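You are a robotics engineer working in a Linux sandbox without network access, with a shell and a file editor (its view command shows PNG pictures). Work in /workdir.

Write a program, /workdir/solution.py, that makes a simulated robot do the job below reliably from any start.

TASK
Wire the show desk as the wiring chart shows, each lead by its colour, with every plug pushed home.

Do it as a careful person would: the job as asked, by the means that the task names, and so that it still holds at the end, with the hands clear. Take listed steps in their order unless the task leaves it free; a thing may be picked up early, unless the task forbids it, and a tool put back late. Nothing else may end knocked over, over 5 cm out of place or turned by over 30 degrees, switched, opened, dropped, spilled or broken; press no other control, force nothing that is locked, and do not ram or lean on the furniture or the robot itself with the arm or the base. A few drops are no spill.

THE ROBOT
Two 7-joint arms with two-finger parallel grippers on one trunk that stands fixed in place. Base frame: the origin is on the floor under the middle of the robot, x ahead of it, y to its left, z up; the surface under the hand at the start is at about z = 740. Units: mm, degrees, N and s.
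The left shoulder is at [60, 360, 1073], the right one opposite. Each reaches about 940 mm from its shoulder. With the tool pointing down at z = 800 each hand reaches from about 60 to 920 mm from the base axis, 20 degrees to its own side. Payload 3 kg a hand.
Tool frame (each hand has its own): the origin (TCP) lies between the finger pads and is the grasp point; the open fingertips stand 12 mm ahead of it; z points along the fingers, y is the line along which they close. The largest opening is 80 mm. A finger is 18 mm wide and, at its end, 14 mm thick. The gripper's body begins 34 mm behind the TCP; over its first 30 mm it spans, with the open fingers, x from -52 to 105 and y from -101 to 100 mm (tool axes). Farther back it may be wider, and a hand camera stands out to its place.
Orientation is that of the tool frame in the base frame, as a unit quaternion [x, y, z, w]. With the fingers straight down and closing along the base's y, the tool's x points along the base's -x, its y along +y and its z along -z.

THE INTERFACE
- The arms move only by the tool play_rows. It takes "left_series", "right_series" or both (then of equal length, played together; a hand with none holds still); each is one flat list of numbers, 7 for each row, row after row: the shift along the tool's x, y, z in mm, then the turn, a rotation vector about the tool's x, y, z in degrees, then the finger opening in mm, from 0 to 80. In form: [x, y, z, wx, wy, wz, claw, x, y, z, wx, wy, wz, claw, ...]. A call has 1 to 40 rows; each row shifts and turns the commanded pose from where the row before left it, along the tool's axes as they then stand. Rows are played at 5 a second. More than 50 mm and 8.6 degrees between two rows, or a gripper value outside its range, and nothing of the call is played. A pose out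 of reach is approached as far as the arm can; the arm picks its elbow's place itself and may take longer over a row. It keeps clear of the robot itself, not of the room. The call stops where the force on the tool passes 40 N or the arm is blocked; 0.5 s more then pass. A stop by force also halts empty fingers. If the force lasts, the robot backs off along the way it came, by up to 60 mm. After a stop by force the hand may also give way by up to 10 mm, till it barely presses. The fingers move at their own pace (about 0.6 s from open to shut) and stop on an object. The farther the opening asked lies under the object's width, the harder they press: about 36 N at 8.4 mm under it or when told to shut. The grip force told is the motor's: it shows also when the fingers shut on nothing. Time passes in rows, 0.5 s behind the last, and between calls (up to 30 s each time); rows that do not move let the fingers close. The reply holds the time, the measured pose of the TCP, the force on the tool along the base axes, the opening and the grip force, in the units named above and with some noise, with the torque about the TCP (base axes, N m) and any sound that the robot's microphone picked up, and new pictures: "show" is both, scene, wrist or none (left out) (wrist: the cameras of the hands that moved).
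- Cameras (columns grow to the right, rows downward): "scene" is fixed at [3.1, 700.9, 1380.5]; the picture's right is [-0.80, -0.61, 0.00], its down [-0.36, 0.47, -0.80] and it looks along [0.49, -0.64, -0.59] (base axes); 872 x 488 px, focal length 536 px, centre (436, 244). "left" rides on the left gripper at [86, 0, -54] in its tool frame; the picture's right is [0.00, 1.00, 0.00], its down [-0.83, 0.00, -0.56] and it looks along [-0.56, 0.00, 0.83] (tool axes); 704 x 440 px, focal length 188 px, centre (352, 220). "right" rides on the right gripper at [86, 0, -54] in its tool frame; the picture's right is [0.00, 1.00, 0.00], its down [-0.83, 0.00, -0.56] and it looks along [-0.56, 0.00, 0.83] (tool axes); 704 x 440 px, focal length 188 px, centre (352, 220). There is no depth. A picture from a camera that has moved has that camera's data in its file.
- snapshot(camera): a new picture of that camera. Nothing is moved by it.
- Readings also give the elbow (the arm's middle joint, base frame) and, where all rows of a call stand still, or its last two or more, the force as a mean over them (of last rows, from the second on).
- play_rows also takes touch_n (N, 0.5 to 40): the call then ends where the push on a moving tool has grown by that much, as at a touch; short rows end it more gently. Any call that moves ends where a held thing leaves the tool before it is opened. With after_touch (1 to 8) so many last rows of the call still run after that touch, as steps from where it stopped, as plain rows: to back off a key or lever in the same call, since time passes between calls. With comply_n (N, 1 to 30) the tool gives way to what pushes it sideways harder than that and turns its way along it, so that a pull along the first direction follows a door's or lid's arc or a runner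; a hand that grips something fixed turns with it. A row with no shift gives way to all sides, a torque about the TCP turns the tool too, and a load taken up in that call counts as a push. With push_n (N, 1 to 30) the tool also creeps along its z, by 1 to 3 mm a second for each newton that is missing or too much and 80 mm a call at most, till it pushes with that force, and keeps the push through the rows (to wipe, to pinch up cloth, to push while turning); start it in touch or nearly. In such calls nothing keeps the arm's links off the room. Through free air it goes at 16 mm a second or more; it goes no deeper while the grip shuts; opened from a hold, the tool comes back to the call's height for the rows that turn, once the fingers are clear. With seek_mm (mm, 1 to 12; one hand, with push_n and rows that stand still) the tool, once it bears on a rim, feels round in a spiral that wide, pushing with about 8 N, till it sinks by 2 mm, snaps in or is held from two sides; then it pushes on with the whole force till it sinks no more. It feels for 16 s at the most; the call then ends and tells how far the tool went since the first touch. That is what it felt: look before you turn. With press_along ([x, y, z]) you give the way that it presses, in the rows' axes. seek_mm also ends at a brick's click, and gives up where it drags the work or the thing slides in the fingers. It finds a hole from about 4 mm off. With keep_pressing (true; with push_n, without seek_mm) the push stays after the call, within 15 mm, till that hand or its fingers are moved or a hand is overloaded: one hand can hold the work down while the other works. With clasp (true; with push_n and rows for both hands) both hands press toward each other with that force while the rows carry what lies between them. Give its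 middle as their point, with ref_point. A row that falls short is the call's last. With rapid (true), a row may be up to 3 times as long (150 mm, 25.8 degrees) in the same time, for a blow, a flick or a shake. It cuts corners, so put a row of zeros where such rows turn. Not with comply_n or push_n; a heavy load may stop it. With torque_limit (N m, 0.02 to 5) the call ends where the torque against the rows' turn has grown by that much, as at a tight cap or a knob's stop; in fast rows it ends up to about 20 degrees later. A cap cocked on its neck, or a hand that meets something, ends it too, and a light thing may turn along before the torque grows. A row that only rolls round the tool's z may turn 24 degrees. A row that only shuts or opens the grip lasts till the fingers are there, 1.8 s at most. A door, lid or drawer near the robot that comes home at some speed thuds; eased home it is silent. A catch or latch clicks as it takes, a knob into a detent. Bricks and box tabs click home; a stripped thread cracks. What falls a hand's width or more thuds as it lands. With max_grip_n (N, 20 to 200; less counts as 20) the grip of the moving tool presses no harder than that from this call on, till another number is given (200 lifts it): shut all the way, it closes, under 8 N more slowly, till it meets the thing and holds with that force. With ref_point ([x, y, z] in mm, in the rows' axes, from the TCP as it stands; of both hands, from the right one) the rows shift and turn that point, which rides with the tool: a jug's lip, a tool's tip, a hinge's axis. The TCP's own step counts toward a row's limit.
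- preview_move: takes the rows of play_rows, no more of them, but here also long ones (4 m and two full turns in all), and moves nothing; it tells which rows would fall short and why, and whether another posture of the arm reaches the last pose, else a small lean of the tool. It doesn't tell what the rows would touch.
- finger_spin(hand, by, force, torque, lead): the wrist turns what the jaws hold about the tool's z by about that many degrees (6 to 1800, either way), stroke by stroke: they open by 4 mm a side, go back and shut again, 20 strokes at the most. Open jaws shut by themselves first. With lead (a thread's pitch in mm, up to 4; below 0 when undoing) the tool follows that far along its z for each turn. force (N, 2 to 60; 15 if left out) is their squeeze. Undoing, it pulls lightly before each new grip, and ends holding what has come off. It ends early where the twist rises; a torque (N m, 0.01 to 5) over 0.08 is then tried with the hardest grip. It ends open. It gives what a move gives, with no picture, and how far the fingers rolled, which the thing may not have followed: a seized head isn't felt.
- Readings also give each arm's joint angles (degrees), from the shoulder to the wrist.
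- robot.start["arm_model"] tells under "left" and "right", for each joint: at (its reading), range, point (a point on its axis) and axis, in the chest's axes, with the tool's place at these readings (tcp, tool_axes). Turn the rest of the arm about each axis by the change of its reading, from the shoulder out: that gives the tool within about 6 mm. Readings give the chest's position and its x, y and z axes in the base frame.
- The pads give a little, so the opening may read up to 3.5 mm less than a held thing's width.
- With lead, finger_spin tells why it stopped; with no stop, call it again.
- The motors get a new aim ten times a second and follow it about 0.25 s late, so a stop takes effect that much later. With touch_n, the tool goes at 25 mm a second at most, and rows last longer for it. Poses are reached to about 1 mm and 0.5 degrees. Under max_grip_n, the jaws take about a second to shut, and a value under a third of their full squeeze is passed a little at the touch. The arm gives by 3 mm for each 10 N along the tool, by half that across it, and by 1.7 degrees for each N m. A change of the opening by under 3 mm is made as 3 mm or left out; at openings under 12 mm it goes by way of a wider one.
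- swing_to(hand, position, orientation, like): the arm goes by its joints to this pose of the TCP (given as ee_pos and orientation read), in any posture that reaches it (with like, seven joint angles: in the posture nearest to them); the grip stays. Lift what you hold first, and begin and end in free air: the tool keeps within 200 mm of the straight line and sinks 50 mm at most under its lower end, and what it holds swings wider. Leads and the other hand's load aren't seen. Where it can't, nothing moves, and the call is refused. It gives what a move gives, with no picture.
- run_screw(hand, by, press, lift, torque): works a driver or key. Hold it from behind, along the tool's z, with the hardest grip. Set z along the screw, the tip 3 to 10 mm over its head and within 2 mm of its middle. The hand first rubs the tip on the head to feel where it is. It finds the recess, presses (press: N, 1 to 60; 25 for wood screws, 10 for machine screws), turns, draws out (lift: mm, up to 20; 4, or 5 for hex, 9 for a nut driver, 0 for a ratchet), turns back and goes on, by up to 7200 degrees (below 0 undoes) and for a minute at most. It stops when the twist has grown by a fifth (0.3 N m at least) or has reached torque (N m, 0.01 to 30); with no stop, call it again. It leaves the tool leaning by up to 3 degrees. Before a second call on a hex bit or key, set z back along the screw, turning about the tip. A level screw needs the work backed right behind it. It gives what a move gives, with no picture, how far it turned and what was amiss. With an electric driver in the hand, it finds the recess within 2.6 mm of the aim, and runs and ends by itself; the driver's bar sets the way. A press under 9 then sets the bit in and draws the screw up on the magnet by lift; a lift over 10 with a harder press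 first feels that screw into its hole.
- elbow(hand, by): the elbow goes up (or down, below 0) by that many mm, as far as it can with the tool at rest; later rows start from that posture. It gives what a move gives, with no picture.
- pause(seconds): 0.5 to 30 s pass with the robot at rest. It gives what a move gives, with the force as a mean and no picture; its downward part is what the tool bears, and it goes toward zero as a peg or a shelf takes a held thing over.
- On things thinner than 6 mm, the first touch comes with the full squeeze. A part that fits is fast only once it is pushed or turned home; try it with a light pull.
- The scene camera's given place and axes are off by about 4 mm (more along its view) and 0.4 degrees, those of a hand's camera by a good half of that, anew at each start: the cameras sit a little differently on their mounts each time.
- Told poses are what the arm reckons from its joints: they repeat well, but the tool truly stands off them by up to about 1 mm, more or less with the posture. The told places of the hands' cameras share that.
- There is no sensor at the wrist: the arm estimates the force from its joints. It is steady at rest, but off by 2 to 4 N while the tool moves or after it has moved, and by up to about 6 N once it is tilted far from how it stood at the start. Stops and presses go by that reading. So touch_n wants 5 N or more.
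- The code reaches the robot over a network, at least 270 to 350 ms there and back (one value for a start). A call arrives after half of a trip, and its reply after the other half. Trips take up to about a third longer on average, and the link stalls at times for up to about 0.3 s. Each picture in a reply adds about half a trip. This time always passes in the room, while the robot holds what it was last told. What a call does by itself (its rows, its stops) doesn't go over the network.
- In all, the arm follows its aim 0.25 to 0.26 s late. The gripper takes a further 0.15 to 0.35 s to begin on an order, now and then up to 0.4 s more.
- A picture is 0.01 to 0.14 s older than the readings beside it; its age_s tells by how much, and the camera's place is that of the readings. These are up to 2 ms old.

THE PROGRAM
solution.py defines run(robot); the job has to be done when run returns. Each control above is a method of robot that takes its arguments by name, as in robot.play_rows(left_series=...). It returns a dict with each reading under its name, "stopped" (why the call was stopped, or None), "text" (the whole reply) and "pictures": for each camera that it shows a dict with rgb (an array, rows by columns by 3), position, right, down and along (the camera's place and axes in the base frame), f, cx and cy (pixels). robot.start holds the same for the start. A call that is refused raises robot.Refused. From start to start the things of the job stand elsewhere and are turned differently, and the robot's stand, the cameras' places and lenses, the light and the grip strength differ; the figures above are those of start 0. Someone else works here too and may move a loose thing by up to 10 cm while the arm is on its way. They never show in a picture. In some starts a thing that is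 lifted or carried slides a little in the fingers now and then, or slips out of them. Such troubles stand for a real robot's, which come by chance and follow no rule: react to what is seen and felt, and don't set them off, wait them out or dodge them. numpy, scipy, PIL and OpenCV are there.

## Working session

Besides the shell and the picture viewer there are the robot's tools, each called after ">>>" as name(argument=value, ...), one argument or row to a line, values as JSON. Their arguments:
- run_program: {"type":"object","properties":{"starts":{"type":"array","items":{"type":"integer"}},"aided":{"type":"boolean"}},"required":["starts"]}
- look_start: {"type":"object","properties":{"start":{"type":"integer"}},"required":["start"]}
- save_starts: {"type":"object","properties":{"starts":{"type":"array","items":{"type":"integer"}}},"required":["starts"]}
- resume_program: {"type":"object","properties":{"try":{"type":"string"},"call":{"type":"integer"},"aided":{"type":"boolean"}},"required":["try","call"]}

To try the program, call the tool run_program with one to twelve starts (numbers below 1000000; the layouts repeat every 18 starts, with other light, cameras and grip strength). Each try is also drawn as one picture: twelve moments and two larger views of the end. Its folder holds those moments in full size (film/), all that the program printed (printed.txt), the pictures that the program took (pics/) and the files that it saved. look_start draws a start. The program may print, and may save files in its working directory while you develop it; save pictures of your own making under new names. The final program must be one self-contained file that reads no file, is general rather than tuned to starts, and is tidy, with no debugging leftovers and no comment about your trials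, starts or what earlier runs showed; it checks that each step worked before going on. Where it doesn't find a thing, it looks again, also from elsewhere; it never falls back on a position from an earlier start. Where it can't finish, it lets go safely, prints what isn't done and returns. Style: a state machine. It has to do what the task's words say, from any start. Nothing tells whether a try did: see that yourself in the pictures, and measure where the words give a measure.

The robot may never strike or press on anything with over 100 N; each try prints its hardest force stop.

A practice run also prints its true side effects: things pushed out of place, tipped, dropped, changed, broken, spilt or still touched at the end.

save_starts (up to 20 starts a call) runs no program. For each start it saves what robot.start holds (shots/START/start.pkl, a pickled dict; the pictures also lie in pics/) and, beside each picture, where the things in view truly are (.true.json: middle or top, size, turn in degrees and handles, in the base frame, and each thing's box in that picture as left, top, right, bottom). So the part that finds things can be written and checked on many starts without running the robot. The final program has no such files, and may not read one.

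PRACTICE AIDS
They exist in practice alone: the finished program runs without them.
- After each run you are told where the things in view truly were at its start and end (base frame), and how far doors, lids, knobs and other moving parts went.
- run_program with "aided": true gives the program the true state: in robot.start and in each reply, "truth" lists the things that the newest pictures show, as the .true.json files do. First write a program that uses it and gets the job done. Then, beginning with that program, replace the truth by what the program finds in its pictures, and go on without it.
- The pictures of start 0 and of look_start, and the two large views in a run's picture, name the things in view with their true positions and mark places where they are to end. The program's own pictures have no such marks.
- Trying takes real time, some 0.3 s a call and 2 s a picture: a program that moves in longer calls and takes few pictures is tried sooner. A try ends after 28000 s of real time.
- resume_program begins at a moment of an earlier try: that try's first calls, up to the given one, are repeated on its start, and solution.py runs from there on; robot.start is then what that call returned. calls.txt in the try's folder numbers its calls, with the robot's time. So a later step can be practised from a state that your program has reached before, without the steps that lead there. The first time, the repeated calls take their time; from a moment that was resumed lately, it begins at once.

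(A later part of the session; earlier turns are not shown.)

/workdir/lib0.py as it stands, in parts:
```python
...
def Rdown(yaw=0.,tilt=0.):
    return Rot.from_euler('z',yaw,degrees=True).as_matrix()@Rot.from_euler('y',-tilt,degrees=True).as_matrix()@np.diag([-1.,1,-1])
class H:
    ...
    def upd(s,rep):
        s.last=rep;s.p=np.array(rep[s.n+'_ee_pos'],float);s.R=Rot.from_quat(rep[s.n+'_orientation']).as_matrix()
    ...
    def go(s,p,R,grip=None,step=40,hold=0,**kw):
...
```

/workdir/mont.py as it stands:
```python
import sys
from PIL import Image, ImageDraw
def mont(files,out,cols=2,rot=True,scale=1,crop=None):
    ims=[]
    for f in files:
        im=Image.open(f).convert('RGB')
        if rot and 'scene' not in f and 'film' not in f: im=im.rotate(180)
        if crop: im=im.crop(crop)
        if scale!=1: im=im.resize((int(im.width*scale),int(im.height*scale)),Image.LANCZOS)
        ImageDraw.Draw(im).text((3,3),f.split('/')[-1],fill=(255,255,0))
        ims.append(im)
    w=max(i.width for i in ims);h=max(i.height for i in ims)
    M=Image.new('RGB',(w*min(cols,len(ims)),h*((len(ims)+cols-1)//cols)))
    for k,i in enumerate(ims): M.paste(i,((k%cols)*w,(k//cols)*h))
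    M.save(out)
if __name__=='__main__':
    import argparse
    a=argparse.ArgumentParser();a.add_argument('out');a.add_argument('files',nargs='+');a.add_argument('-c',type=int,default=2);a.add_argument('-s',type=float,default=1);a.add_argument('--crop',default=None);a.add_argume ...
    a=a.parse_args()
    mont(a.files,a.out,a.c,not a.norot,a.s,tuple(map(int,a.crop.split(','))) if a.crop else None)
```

View /workdir/v/a.png

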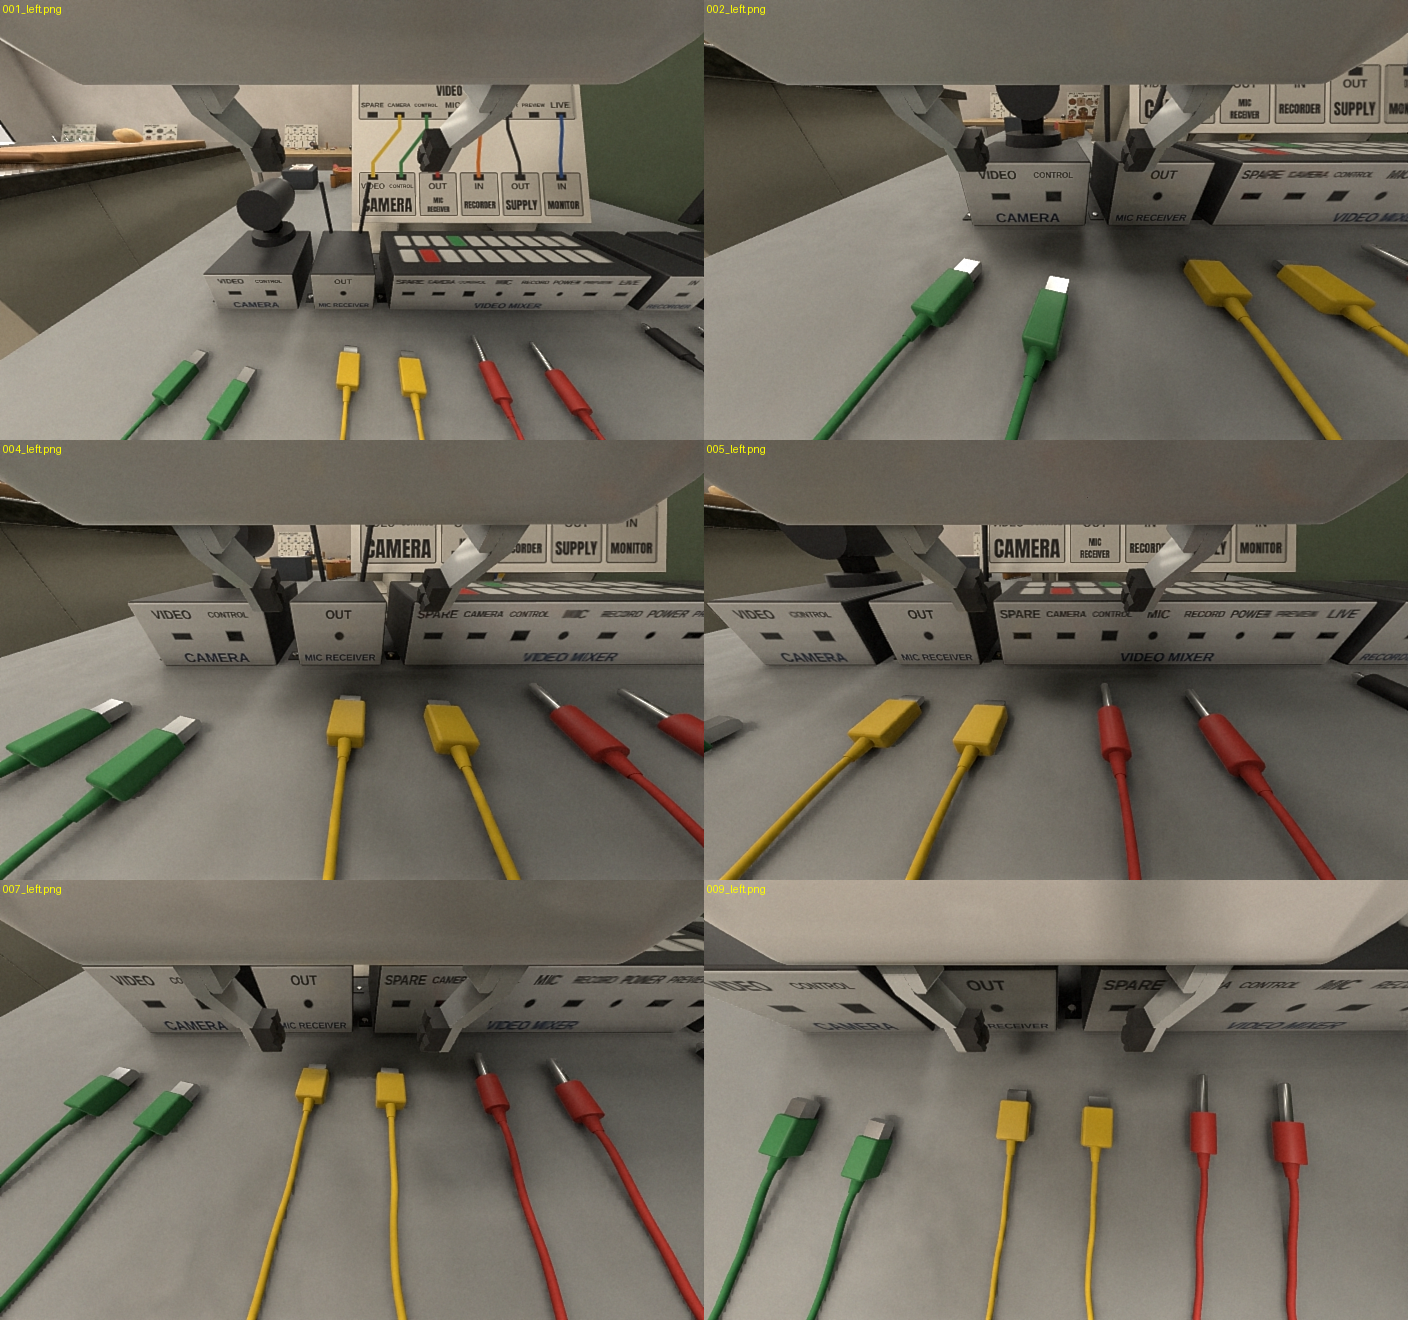

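View /workdir/v/b.png

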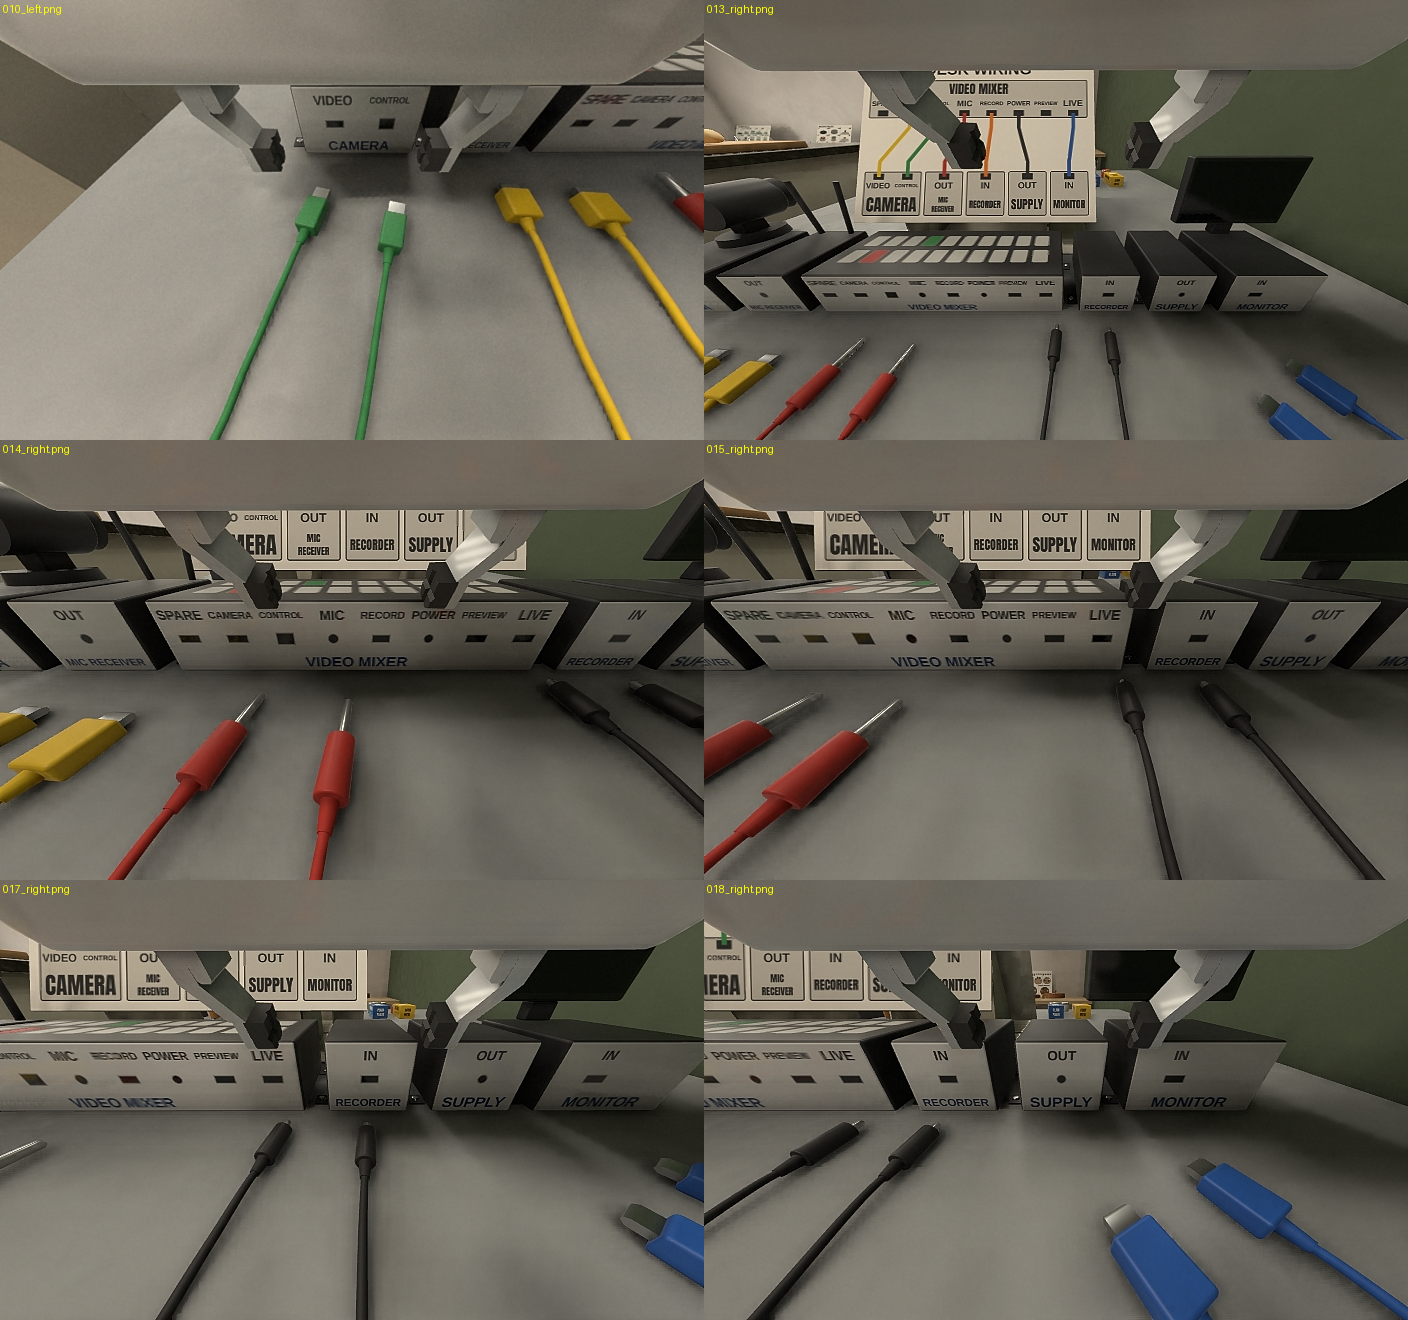

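```bash
cd /workdir; cat > util.py <<'EOF'
import json, numpy as np, cv2, glob, os
from PIL import Image
def load(png):
    d=json.load(open(png[:-4]+'.json'))
    d={k:(np.array(v,float) if isinstance(v,list) else v) for k,v in d.items()}
    d['rgb']=np.array(Image.open(png).convert('RGB'))
    return d
def camR(p):
    M=np.stack([p['right'],p['down'],p['along']],1); u,_,v=np.linalg.svd(M); return u@v
def proj(p,X):
    q=(np.asarray(X,float)-p['position'])@camR(p)
    return np.stack([p['cx']+p['f']*q[...,0]/q[...,2],p['cy']+p['f']*q[...,1]/q[...,2]],-1)
def warp(p,o,u,v,w,h,res):
    a,b=np.meshgrid((np.arange(int(w/res))+.5)*res,(np.arange(int(h/res))+.5)*res)
    X=np.array(o)+a[...,None]*np.array(u)+b[...,None]*np.array(v)
    uv=proj(p,X).astype(np.float32)-0.5
    return cv2.remap(p['rgb'],uv[...,0],uv[...,1],cv2.INTER_CUBIC)
EOF
python3 -c "
from util import *
P='runs/002_start0/pics/'
fs=['002_left','004_left','005_left','006_left','007_left','009_left','010_left']
ps=[load(P+f+'.png') for f in fs]
best=[]
for x in np.arange(550,600,1.):
    W=[cv2.cvtColor(warp(p,[x,300,800],[0,-1,0],[0,0,-1],160,60,1),cv2.COLOR_RGB2GRAY).astype(float) for p in ps[1:3]]
    W=[w-cv2.GaussianBlur(w,(0,0),4) for w in W]
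    best.append((np.corrcoef(W[0].ravel(),W[1].ravel())[0,1],x))
print(sorted(best)[-3:])
x=sorted(best)[-1][1]
fs=['002_left','004_left','005_left','006_left','014_right','015_right','017_right','018_right','019_right']
ims=[warp(load(P+f+'.png'),[x,420,815],[0,-1,0],[0,0,-1],840,85,.5) for f in fs]
Image.fromarray(np.vstack(ims)).save('v/a.png')
"
```

```text
[(np.float64(0.5679486746874516), np.float64(552.0)), (np.float64(0.6890148690253182), np.float64(550.0)), (np.float64(0.7279668897521745), np.float64(551.0))]
```

View /workdir/v/a.png

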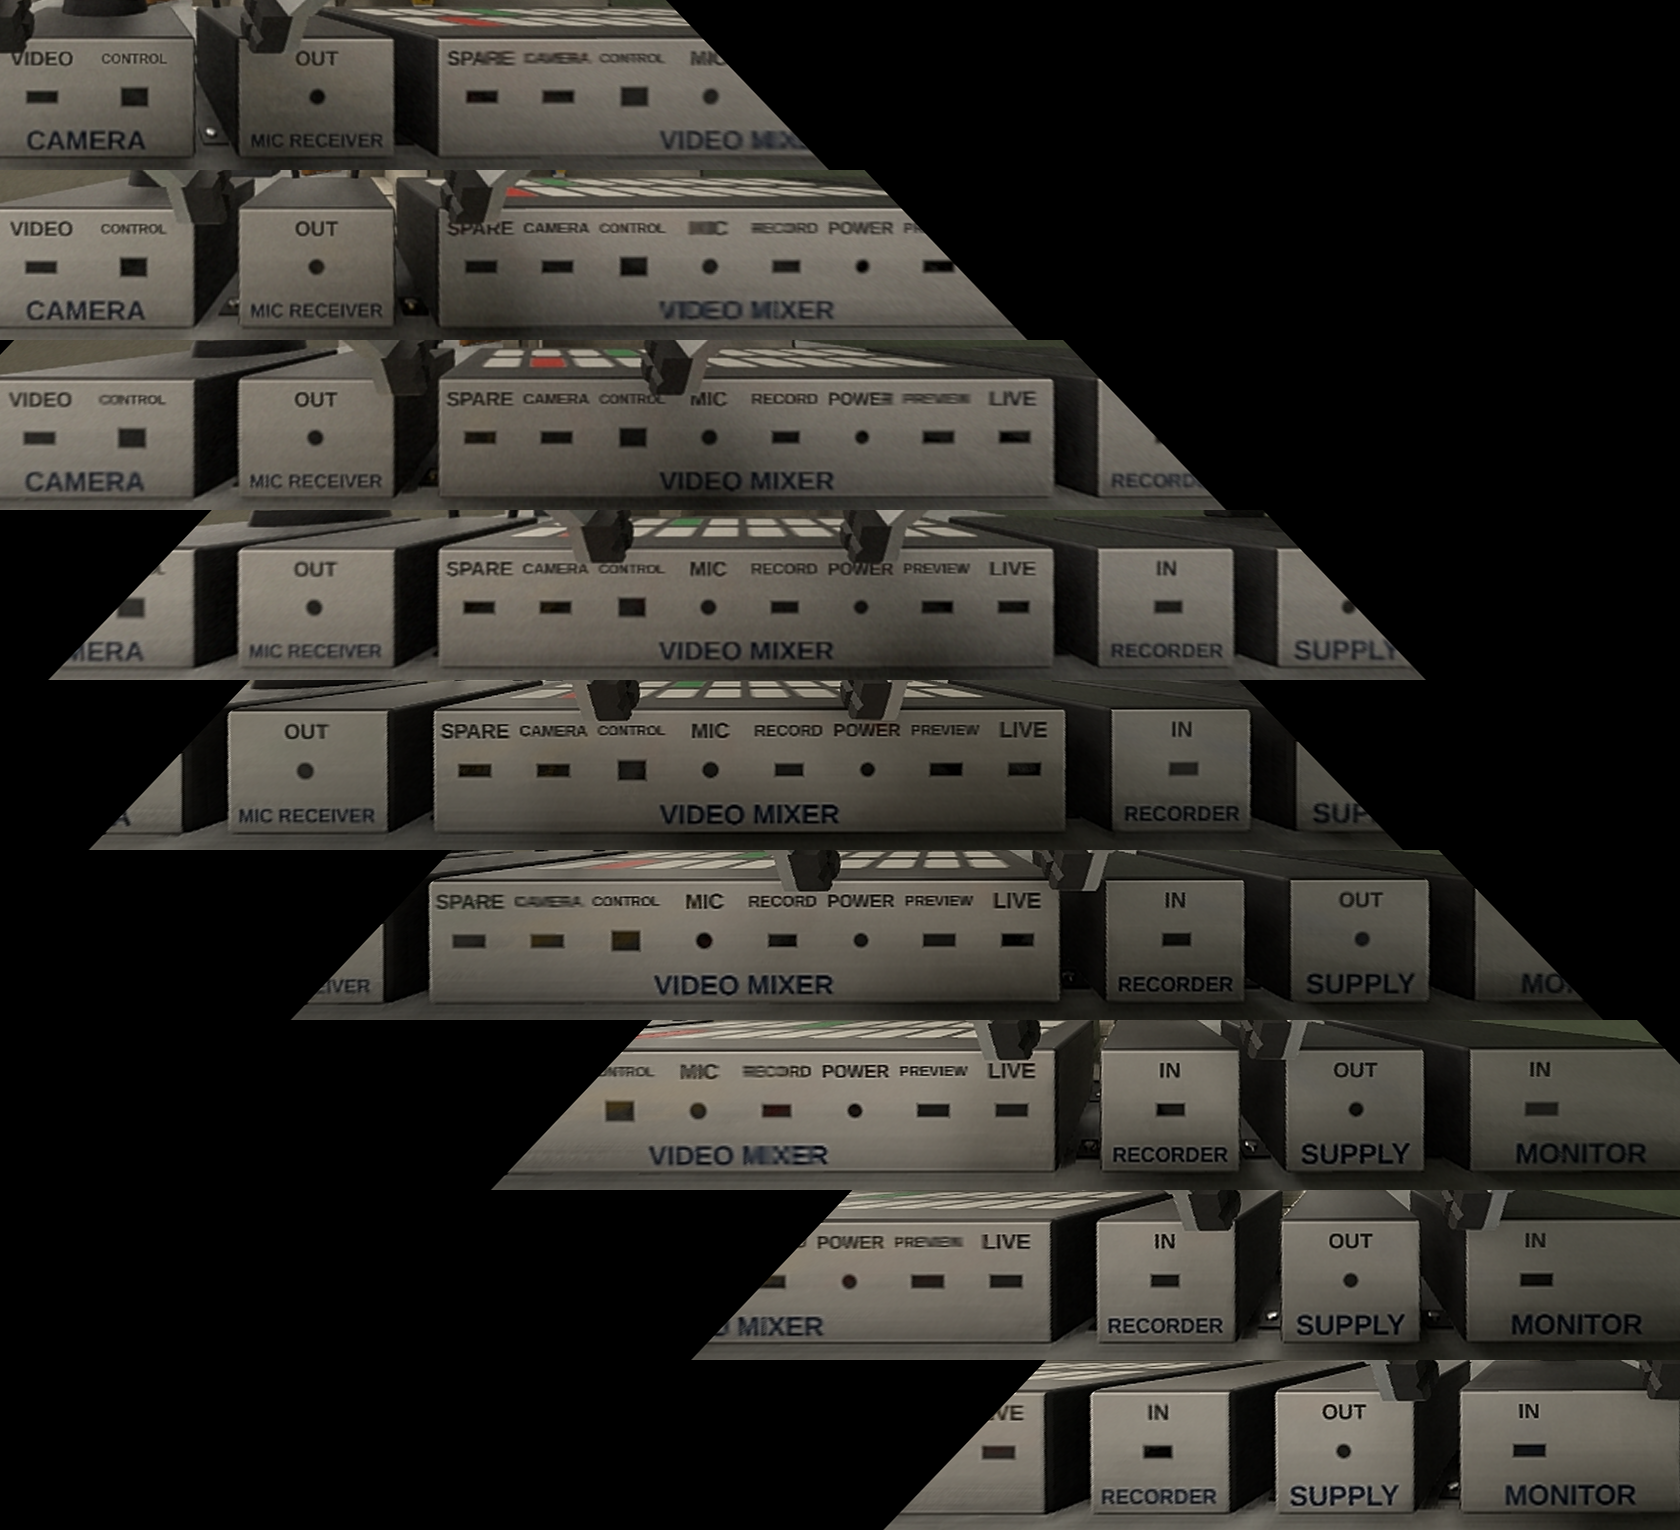

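```bash
cd /workdir; python3 -c "
from util import *
P='runs/002_start0/pics/'
a=warp(load(P+'009_left.png'),[520,420,746],[0,-1,0],[-1,0,0],400,130,.25)
b=warp(load(P+'021_right.png') if 0 else load(P+'019_right.png'),[520,-80,746],[0,-1,0],[-1,0,0],400,130,.25)
Image.fromarray(np.vstack([a,b])).save('v/a.png')
"; python3 mont.py v/b.png shots/12/pics/000_scene.png shots/7/pics/000_scene.png --crop 300,0,560,160 -s 3
```

```text
(no output)
```

View /workdir/v/a.png

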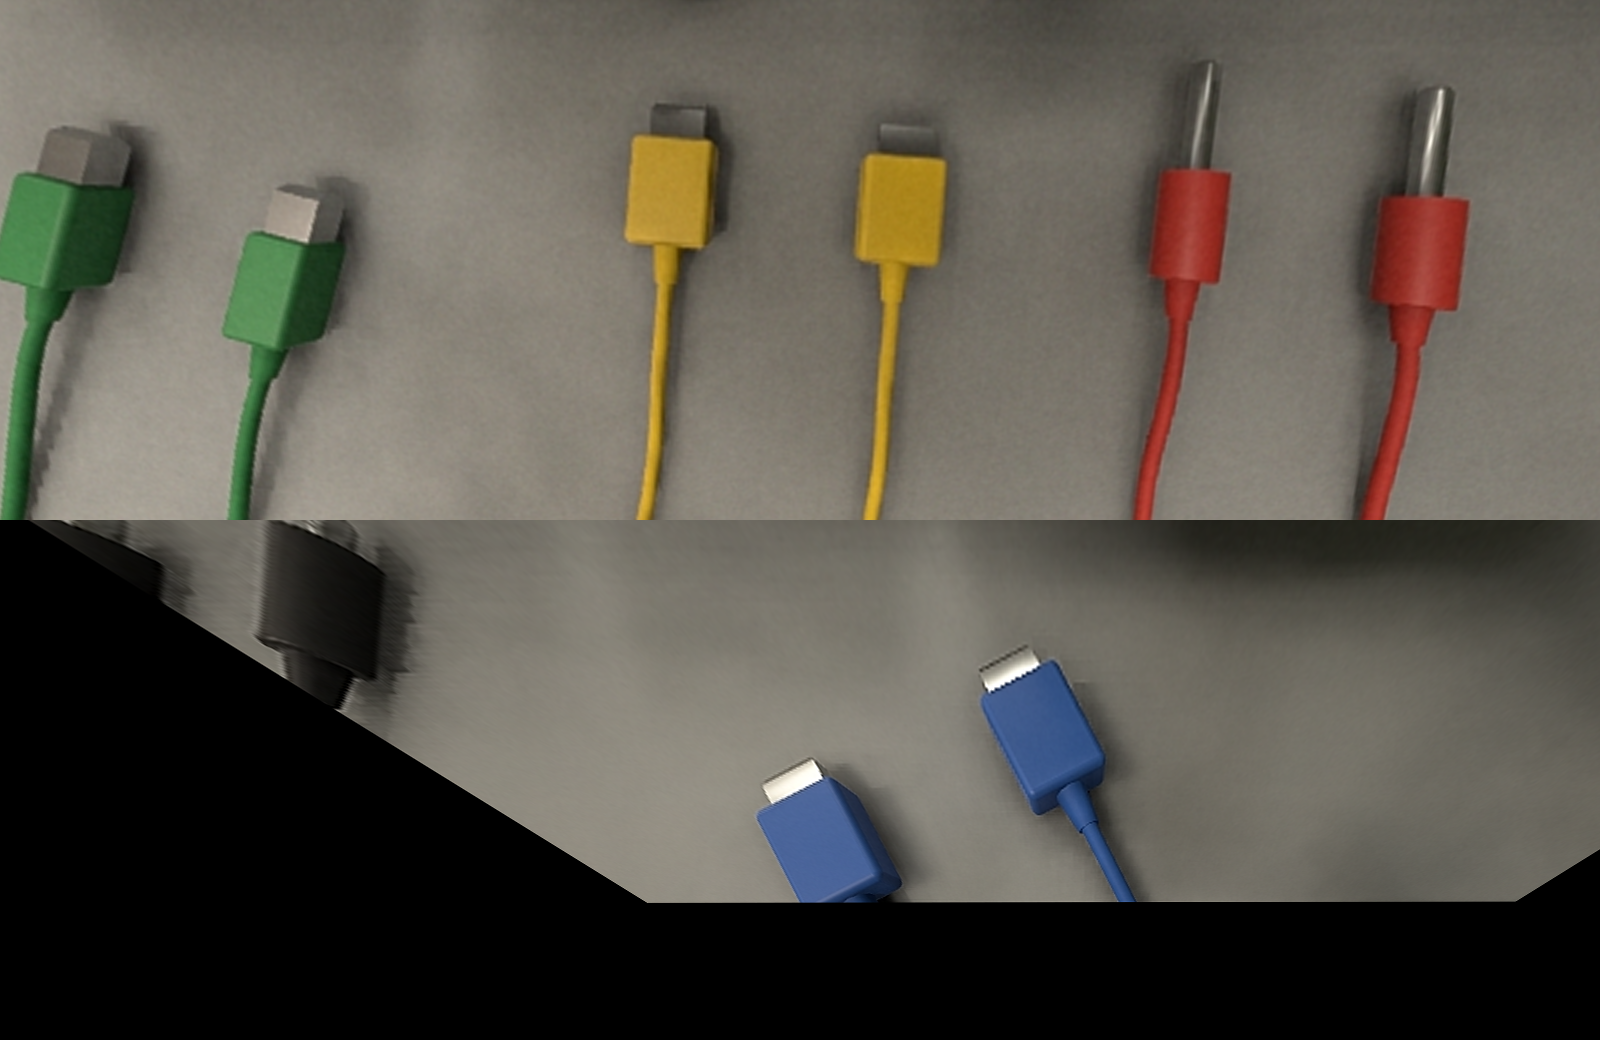

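View /workdir/v/b.png

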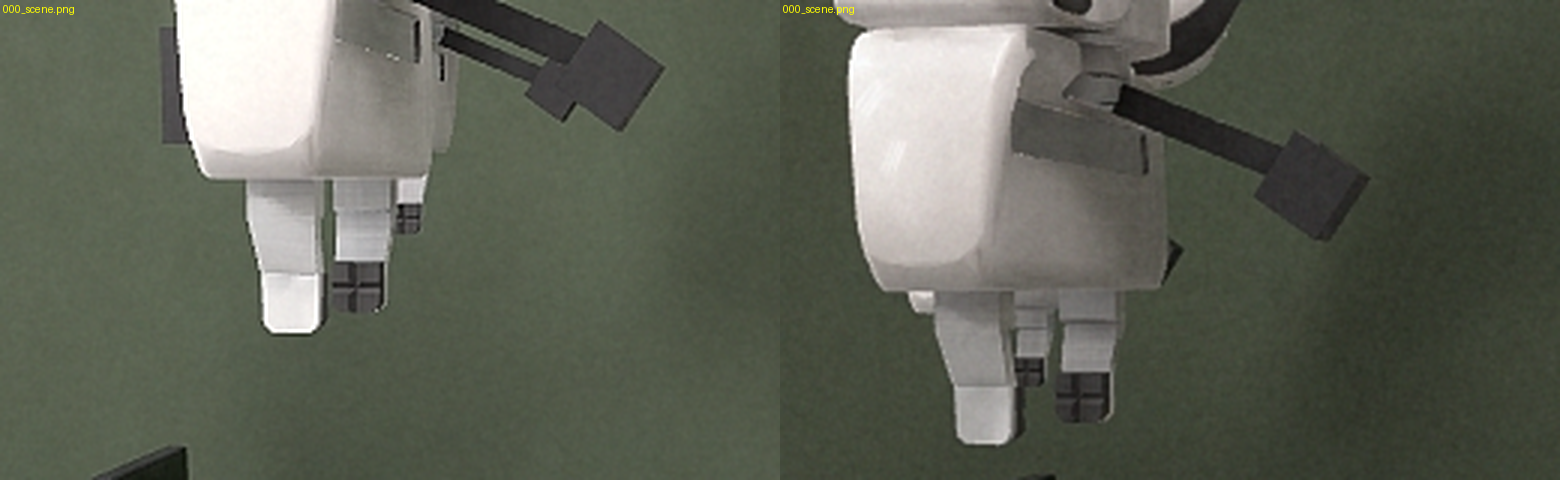

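```bash
cd /workdir; cat lib0.py > solution.py; cat >> solution.py <<'EOF'
TIP={'yellow':9,'green':13,'red':30,'orange':9,'black':10}
def plugs(rep,c):
    return sorted([t for t in rep['truth'] if t['name']==c+' plug'],key=lambda t:-t['centre'][1])
def short(rep,n):
    return '\n'.join(l for l in rep['text'].split('\n') if not l.startswith(('right' if n=='left' else 'left','chest')) and 'joint' not in l and 'elbow' not in l)
def one(robot,L,t,c,ys,X=549.,tilt=12,dz=0):
    yaw=t['yaw']+90; d=np.array([np.cos(np.radians(yaw)),np.sin(np.radians(yaw)),0])
    w,h,l=t['size']
    p=np.array(t['centre'])+d*(l/2-TIP[c]-17); p[2]=740+15.5
    R=Rdown(yaw,tilt)
    L.go(p+[0,0,60],R,w+16,hold=1)
    L.go(p,R,w+16,step=20,hold=1,show='wrist')
    L.go(p,R,0,hold=3,show='wrist')
    zi=p[2]+30-h/2+dz
    L.go([p[0],p[1],zi+15],R,0,step=15,hold=1,show='wrist')
    R=Rdown(0,tilt)
    L.go([X-17-TIP[c]-25,ys,zi+15],R,0,step=20)
    L.go([X-17-TIP[c]-10,ys,zi],R,0,step=10,hold=2,show='both')
    rep=L.go([X-17+4,ys,zi],R,0,step=2,touch_n=6,show='wrist')
    print(short(rep,L.n))
    rep=robot.play_rows(**{L.n+'_series':[0,0,0,0,0,0,0]*10},push_n=28,seek_mm=4,press_along=list(R.T@[1,0,0]),show='both')
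    print(short(rep,L.n)); L.upd(rep); L.cp=L.p.copy()
    rep=L.go(L.cp,R,w+8,hold=2,show='wrist')
    rep=L.go(L.cp+[-10,0,50],R,w+8,step=15,hold=2,show='both')
    print([ (t['name'],t['centre'],t.get('yaw'),t.get('tilt')) for t in rep['truth'] if t['name'].startswith(c)])
    return rep
def run(robot):
    L=H(robot,'left')
    L.go([450,250,900],Rdown(0,10))
    a,b=plugs(robot.start,'yellow')
    rep=one(robot,L,b,'yellow',142)
    rep=L.go([430,250,900],Rdown(0,10),show='both')
    a,b=plugs(rep,'yellow')
    rep=one(robot,L,a,'yellow',399.5)
    rep=L.go([430,250,900],Rdown(0,10),show='both')
EOF
```

```text
(no output)
```

>>> run_program(
  starts=[0],
  aided=true,
)

```text
start 0: the program ran to its end; ended at 56 s after 23 calls; force stops 0; side effects: none; picture: runs/003_start0/film.png
truly, at the start (base frame, mm): yellow lead middle [346.0, 232.0, 743.0]; yellow plug middle [472.0, 252.0, 746.0], turned -95.0 degrees; yellow plug middle [467.0, 192.0, 746.0], turned -95.0 degrees; green lead middle [334.0, 414.0, 743.0]; green plug middle [464.0, 411.0, 747.0], turned -105.0 degrees; green plug middle [449.0, 353.0, 747.0], turned -105.0 degrees; red lead middle [343.0, 100.0, 743.0]; red plug middle [473.0, 115.0, 747.0], turned -97.0 degrees; red plug middle [467.0, 56.0, 747.0], turned -97.0 degrees; orange lead middle [263.0, -58.0, 743.0]; orange plug middle [392.0, -38.0, 745.0], turned -94.0 degrees; orange plug middle [382.0, -99.0, 746.0], turned -96.0 degrees; black lead middle [374.0, -117.0, 743.0]; black plug middle [500.0, -99.0, 746.0], turned -97.0 degrees; black plug middle [497.0, -160.0, 746.0], turned -96.0 degrees; blue lead middle [337.0, -372.0, 743.0]
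truly, at the end (base frame, mm): yellow lead middle [424.0, 269.0, 756.0]; yellow plug middle [530.0, 397.0, 772.0], turned -90.0 degrees; yellow plug middle [530.0, 140.0, 772.0], turned -91.0 degrees; green lead middle [334.0, 414.0, 743.0]; green plug middle [464.0, 411.0, 747.0], turned -105.0 degrees; green plug middle [449.0, 353.0, 747.0], turned -105.0 degrees; red lead middle [343.0, 100.0, 743.0]; red plug middle [473.0, 115.0, 747.0], turned -97.0 degrees; red plug middle [467.0, 56.0, 747.0], turned -97.0 degrees; orange lead middle [263.0, -58.0, 743.0]; orange plug middle [392.0, -38.0, 745.0], turned -94.0 degrees; orange plug middle [382.0, -99.0, 746.0], turned -96.0 degrees; black lead middle [374.0, -117.0, 743.0]; black plug middle [500.0, -99.0, 746.0], turned -97.0 degrees; black plug middle [497.0, -160.0, 746.0], turned -96.0 degrees; blue lead middle [337.0, -372.0, 743.0]
6.0], -87.0, 90), ('yellow plug', [530.0, 140.0, 772.0], -90.0, 89)]
left to [430 250 900] at [433.5 248.  902. ] aerr [ 0.13  0.94 -0.22] F [1.0, -2.9, 0.9] gap 29.2 stop None t 28.3
left to [470.5 251.9 815.5] at [472.  251.  817.4] aerr [ 0.34  1.56 -0.08] F [1.2, -0.8, 0.0] gap 37.2 stop None t 30.3
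left to [470.5 251.9 755.5] at [470.1 252.1 757.6] aerr [ 0.34  1.56 -0.08] F [0.6, -0.9, 1.8] gap 37.2 stop None t 31.9
left to [470.5 251.9 755.5] at [470.1 251.9 757.5] aerr [ 0.34  1.56 -0.08] F [0.5, -1.0, 2.0] gap 20.0 stop None t 34.2
left to [470.5 251.9 794.5] at [471.  251.9 795.8] aerr [ 0.34  1.56 -0.08] F [2.2, -0.3, -0.2] gap 20.0 stop None t 36.0
left to [498.  399.5 794.5] at [499.2 398.5 796.4] aerr [0.57 1.22 0.06] F [-0.1, -0.2, 1.4] gap 20.0 stop None t 38.5
left to [513.  399.5 779.5] at [514.  399.4 781.2] aerr [0.56 1.22 0.17] F [0.8, -0.5, 1.7] gap 20.0 stop None t 40.4
left to [536.  399.5 779.5] at [518.1 399.4 780.5] aerr [0.56 1.33 0.17] F [1.0, -0.9, 1.0] gap 20.0 stop stopped in row 5 (left hand): the force on the tool changed by as much as was asked; the commanded pose now lies on the row's line, as far along as the tool got t 42.6
time_s: 42.6
left_ee_pos: [518.1, 399.4, 780.5]
left_orientation: [-0.001, 0.996, 0.005, 0.093]
left_force: [1.0, -0.9, 1.0]
left_torque: [-0.04, 0.36, 0.15]
left_finger_gap: 20.0
left_finger_force: 36.0
stopped in row 5 (left hand): the force on the tool changed by as much as was asked; the commanded pose now lies on the row's line, as far along as the tool got
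time_s: 49.1
left_ee_pos: [527.7, 397.3, 783.3]
left_orientation: [-0.002, 0.998, -0.002, 0.069]
left_force: [-5.9, -1.2, 8.9]
left_mean force: [-8.79, -1.37, 2.87]
left_torque: [-0.05, 0.19, 0.08]
left_finger_gap: 20.0
left_finger_force: 35.6
the left tool went since the first touch: [9.5, -2.1, 2.4]
heard: snap
stopped in row 10 (left hand): it sank and bears again, or is held from two sides; the commanded pose is now the measured one
left to [527.7 397.3 783.3] at [528.3 396.6 783.2] aerr [-0.82  3.05  0.14] F [1.2, -1.4, -0.2] gap 29.0 stop None t 51.3
left to [517.7 397.3 833.3] at [520.4 397.8 833.1] aerr [-0.82  3.05  0.14] F [0.6, -1.7, 0.5] gap 29.0 stop None t 53.5
[('yellow lead', [424.0, 269.0, 756.0], None, None), ('yellow plug', [530.0, 397.0, 772.0], -90.0, 91), ('yellow plug', [530.0, 140.0, 772.0], -91.0, 90)]
left to [430 250 900] at [435.6 251.4 906. ] aerr [-1.03  2.55 -0.09] F [1.7, -0.5, -0.1] gap 29.0 stop None t 55.7
```

```bash
cd /workdir; head -32 runs/003_start0/printed.txt | cut -c1-260; ls runs/003_start0/pics/*png | xargs -n1 basename | tr '\n' ' '
```

```text
left to [450 250 900] at [450.  249.6 900. ] aerr [-0.01  0.24  0.11] F [1.0, -0.9, 1.6] gap 80.0 stop None t 1.9
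left to [464.5 192.2 815.5] at [465.  191.9 815.8] aerr [ 0.07 -0.06 -0.06] F [0.4, 1.3, 1.1] gap 37.4 stop None t 4.0
left to [464.5 192.2 755.5] at [465.4 192.  755.6] aerr [ 0.07 -0.06 -0.06] F [0.0, -0.8, -0.6] gap 37.4 stop None t 5.7
left to [464.5 192.2 755.5] at [465.3 192.1 755.7] aerr [ 0.07 -0.06 -0.06] F [0.2, -0.7, -0.4] gap 20.0 stop None t 7.9
left to [464.5 192.2 794.5] at [464.6 192.  794. ] aerr [ 0.07 -0.06 -0.06] F [0.8, -0.6, -0.7] gap 20.0 stop None t 9.7
left to [498.  142.  794.5] at [498.2 141.7 794.8] aerr [-0.23 -0.06 -0.02] F [-1.1, -0.6, 1.7] gap 20.0 stop None t 11.5
left to [513.  142.  779.5] at [513.4 141.4 779.5] aerr [-0.11 -0.05 -0.01] F [0.5, -0.7, 1.6] gap 20.0 stop None t 13.3
left to [536.  142.  779.5] at [519.3 141.2 779.2] aerr [-0.11 -0.05 -0.01] F [0.4, -1.3, 0.5] gap 20.0 stop stopped in row 6 (left hand): the force on the tool changed by as much as was asked; the commanded pose now lies on the row's line, as far along as the
time_s: 15.7
left_ee_pos: [519.3, 141.2, 779.2]
left_orientation: [0.0, 0.995, -0.001, 0.105]
left_force: [0.4, -1.3, 0.5]
left_torque: [0.13, 0.12, 0.07]
left_finger_gap: 20.0
left_finger_force: 35.7
stopped in row 6 (left hand): the force on the tool changed by as much as was asked; the commanded pose now lies on the row's line, as far along as the tool got
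time_s: 22.0
left_ee_pos: [528.4, 139.9, 782.1]
left_orientation: [0.001, 0.996, 0.003, 0.094]
left_force: [0.1, -1.2, -2.5]
left_mean force: [-9.56, -0.91, 0.99]
left_torque: [-0.07, 0.24, 0.05]
left_finger_gap: 20.0
left_finger_force: 35.8
the left tool went since the first touch: [9.1, -1.3, 3.0]
heard: snap
stopped in row 10 (left hand): it sank and bears again, or is held from two sides; the commanded pose is now the measured one
left to [528.4 139.9 782.1] at [528.7 140.  782.1] aerr [ 0.35  1.22 -0.08] F [0.0, -0.1, -0.2] gap 29.2 stop None t 24.1
left to [518.4 139.9 832.1] at [520.  139.5 831.4] aerr [ 0.35  1.22 -0.08] F [1.2, -1.7, -0.7] gap 29.2 stop None t 26.3
[('yellow lead', [383.0, 176.0, 751.0], None, None), ('yellow plug', [473.0, 252.0, 746.0], -87.0, 90), ('yellow plug', [530.0, 140.0, 772.0], -90.0, 89)]
left to [430 250 900] at [433.5 248.  902. ] aerr [ 0.13  0.94 -0.22] F [1.0, -2.9, 0.9] gap 29.2 stop None t 28.3
left to [470.5 251.9 815.5] at [472.  251.  817.4] aerr [ 0.34  1.56 -0.08] F [1.2, -0.8, 0.0] gap 37.2 stop None t 30.3
000_left.png 000_right.png 000_scene.png 003_left.png 005_left.png 006_left.png 009_left.png 009_scene.png 010_left.png 011_left.png 011_scene.png 012_left.png 013_left.png 013_scene.png 014_left.png 014_scene.png 016_left.png 017_left.png 019_left.png 021_left.png 021_scene.png 022_left.png 023_left.png 023_scene.png 024_left.png 025_left.png 025_scene.png 026_left.png 026_scene.png 
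```

View /workdir/runs/003_start0/film.png

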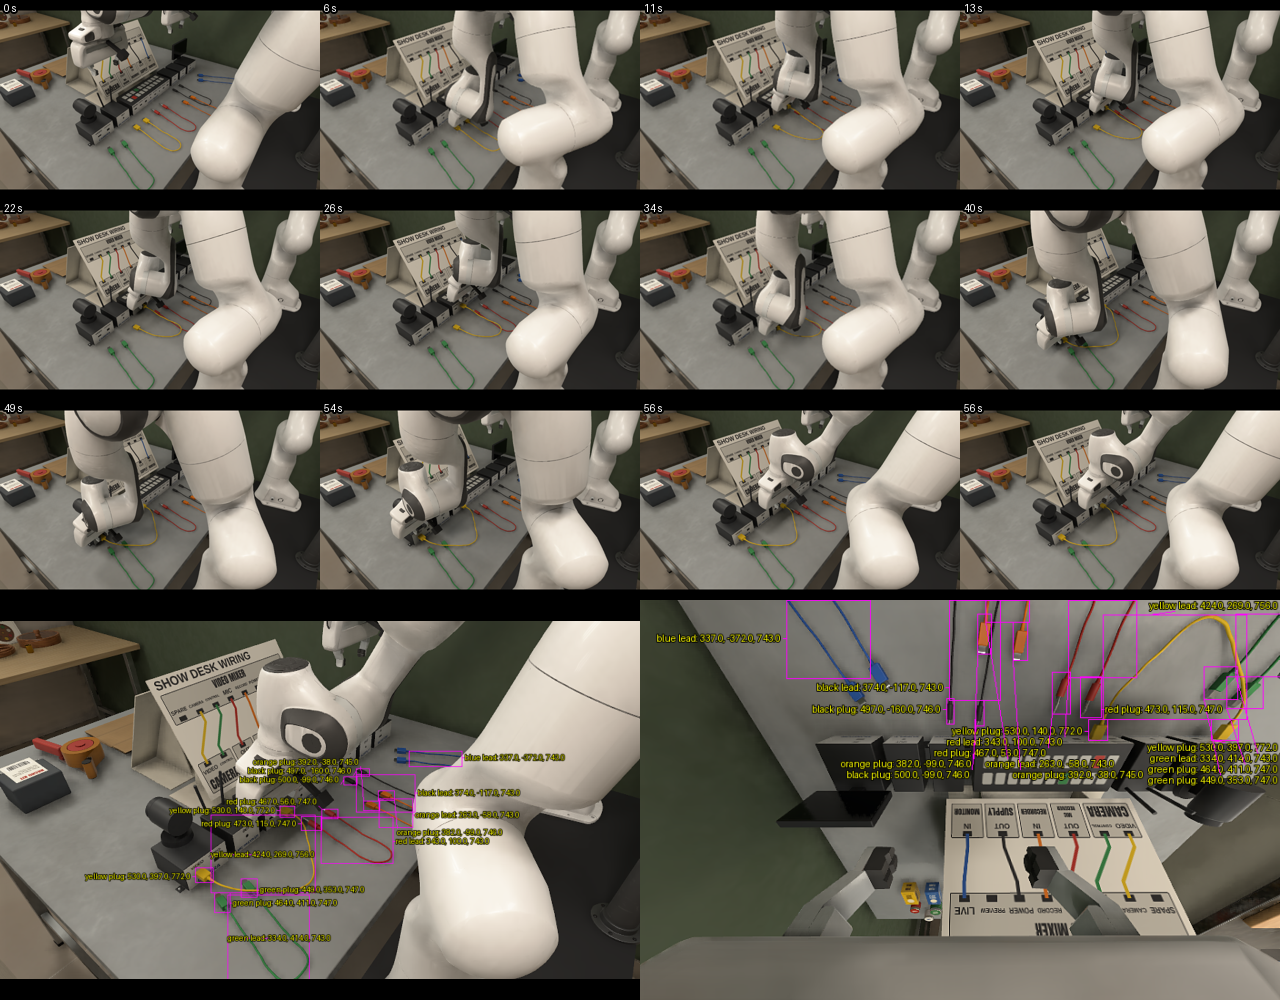

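```bash
cd /workdir; P=runs/003_start0/pics; python3 mont.py v/a.png $P/003_left.png $P/005_left.png $P/006_left.png $P/009_left.png $P/010_left.png $P/011_left.png $P/012_left.png $P/013_left.png $P/021_left.png -c 3 --crop 222,60,482,260 -s 2
```

```text
(no output)
```

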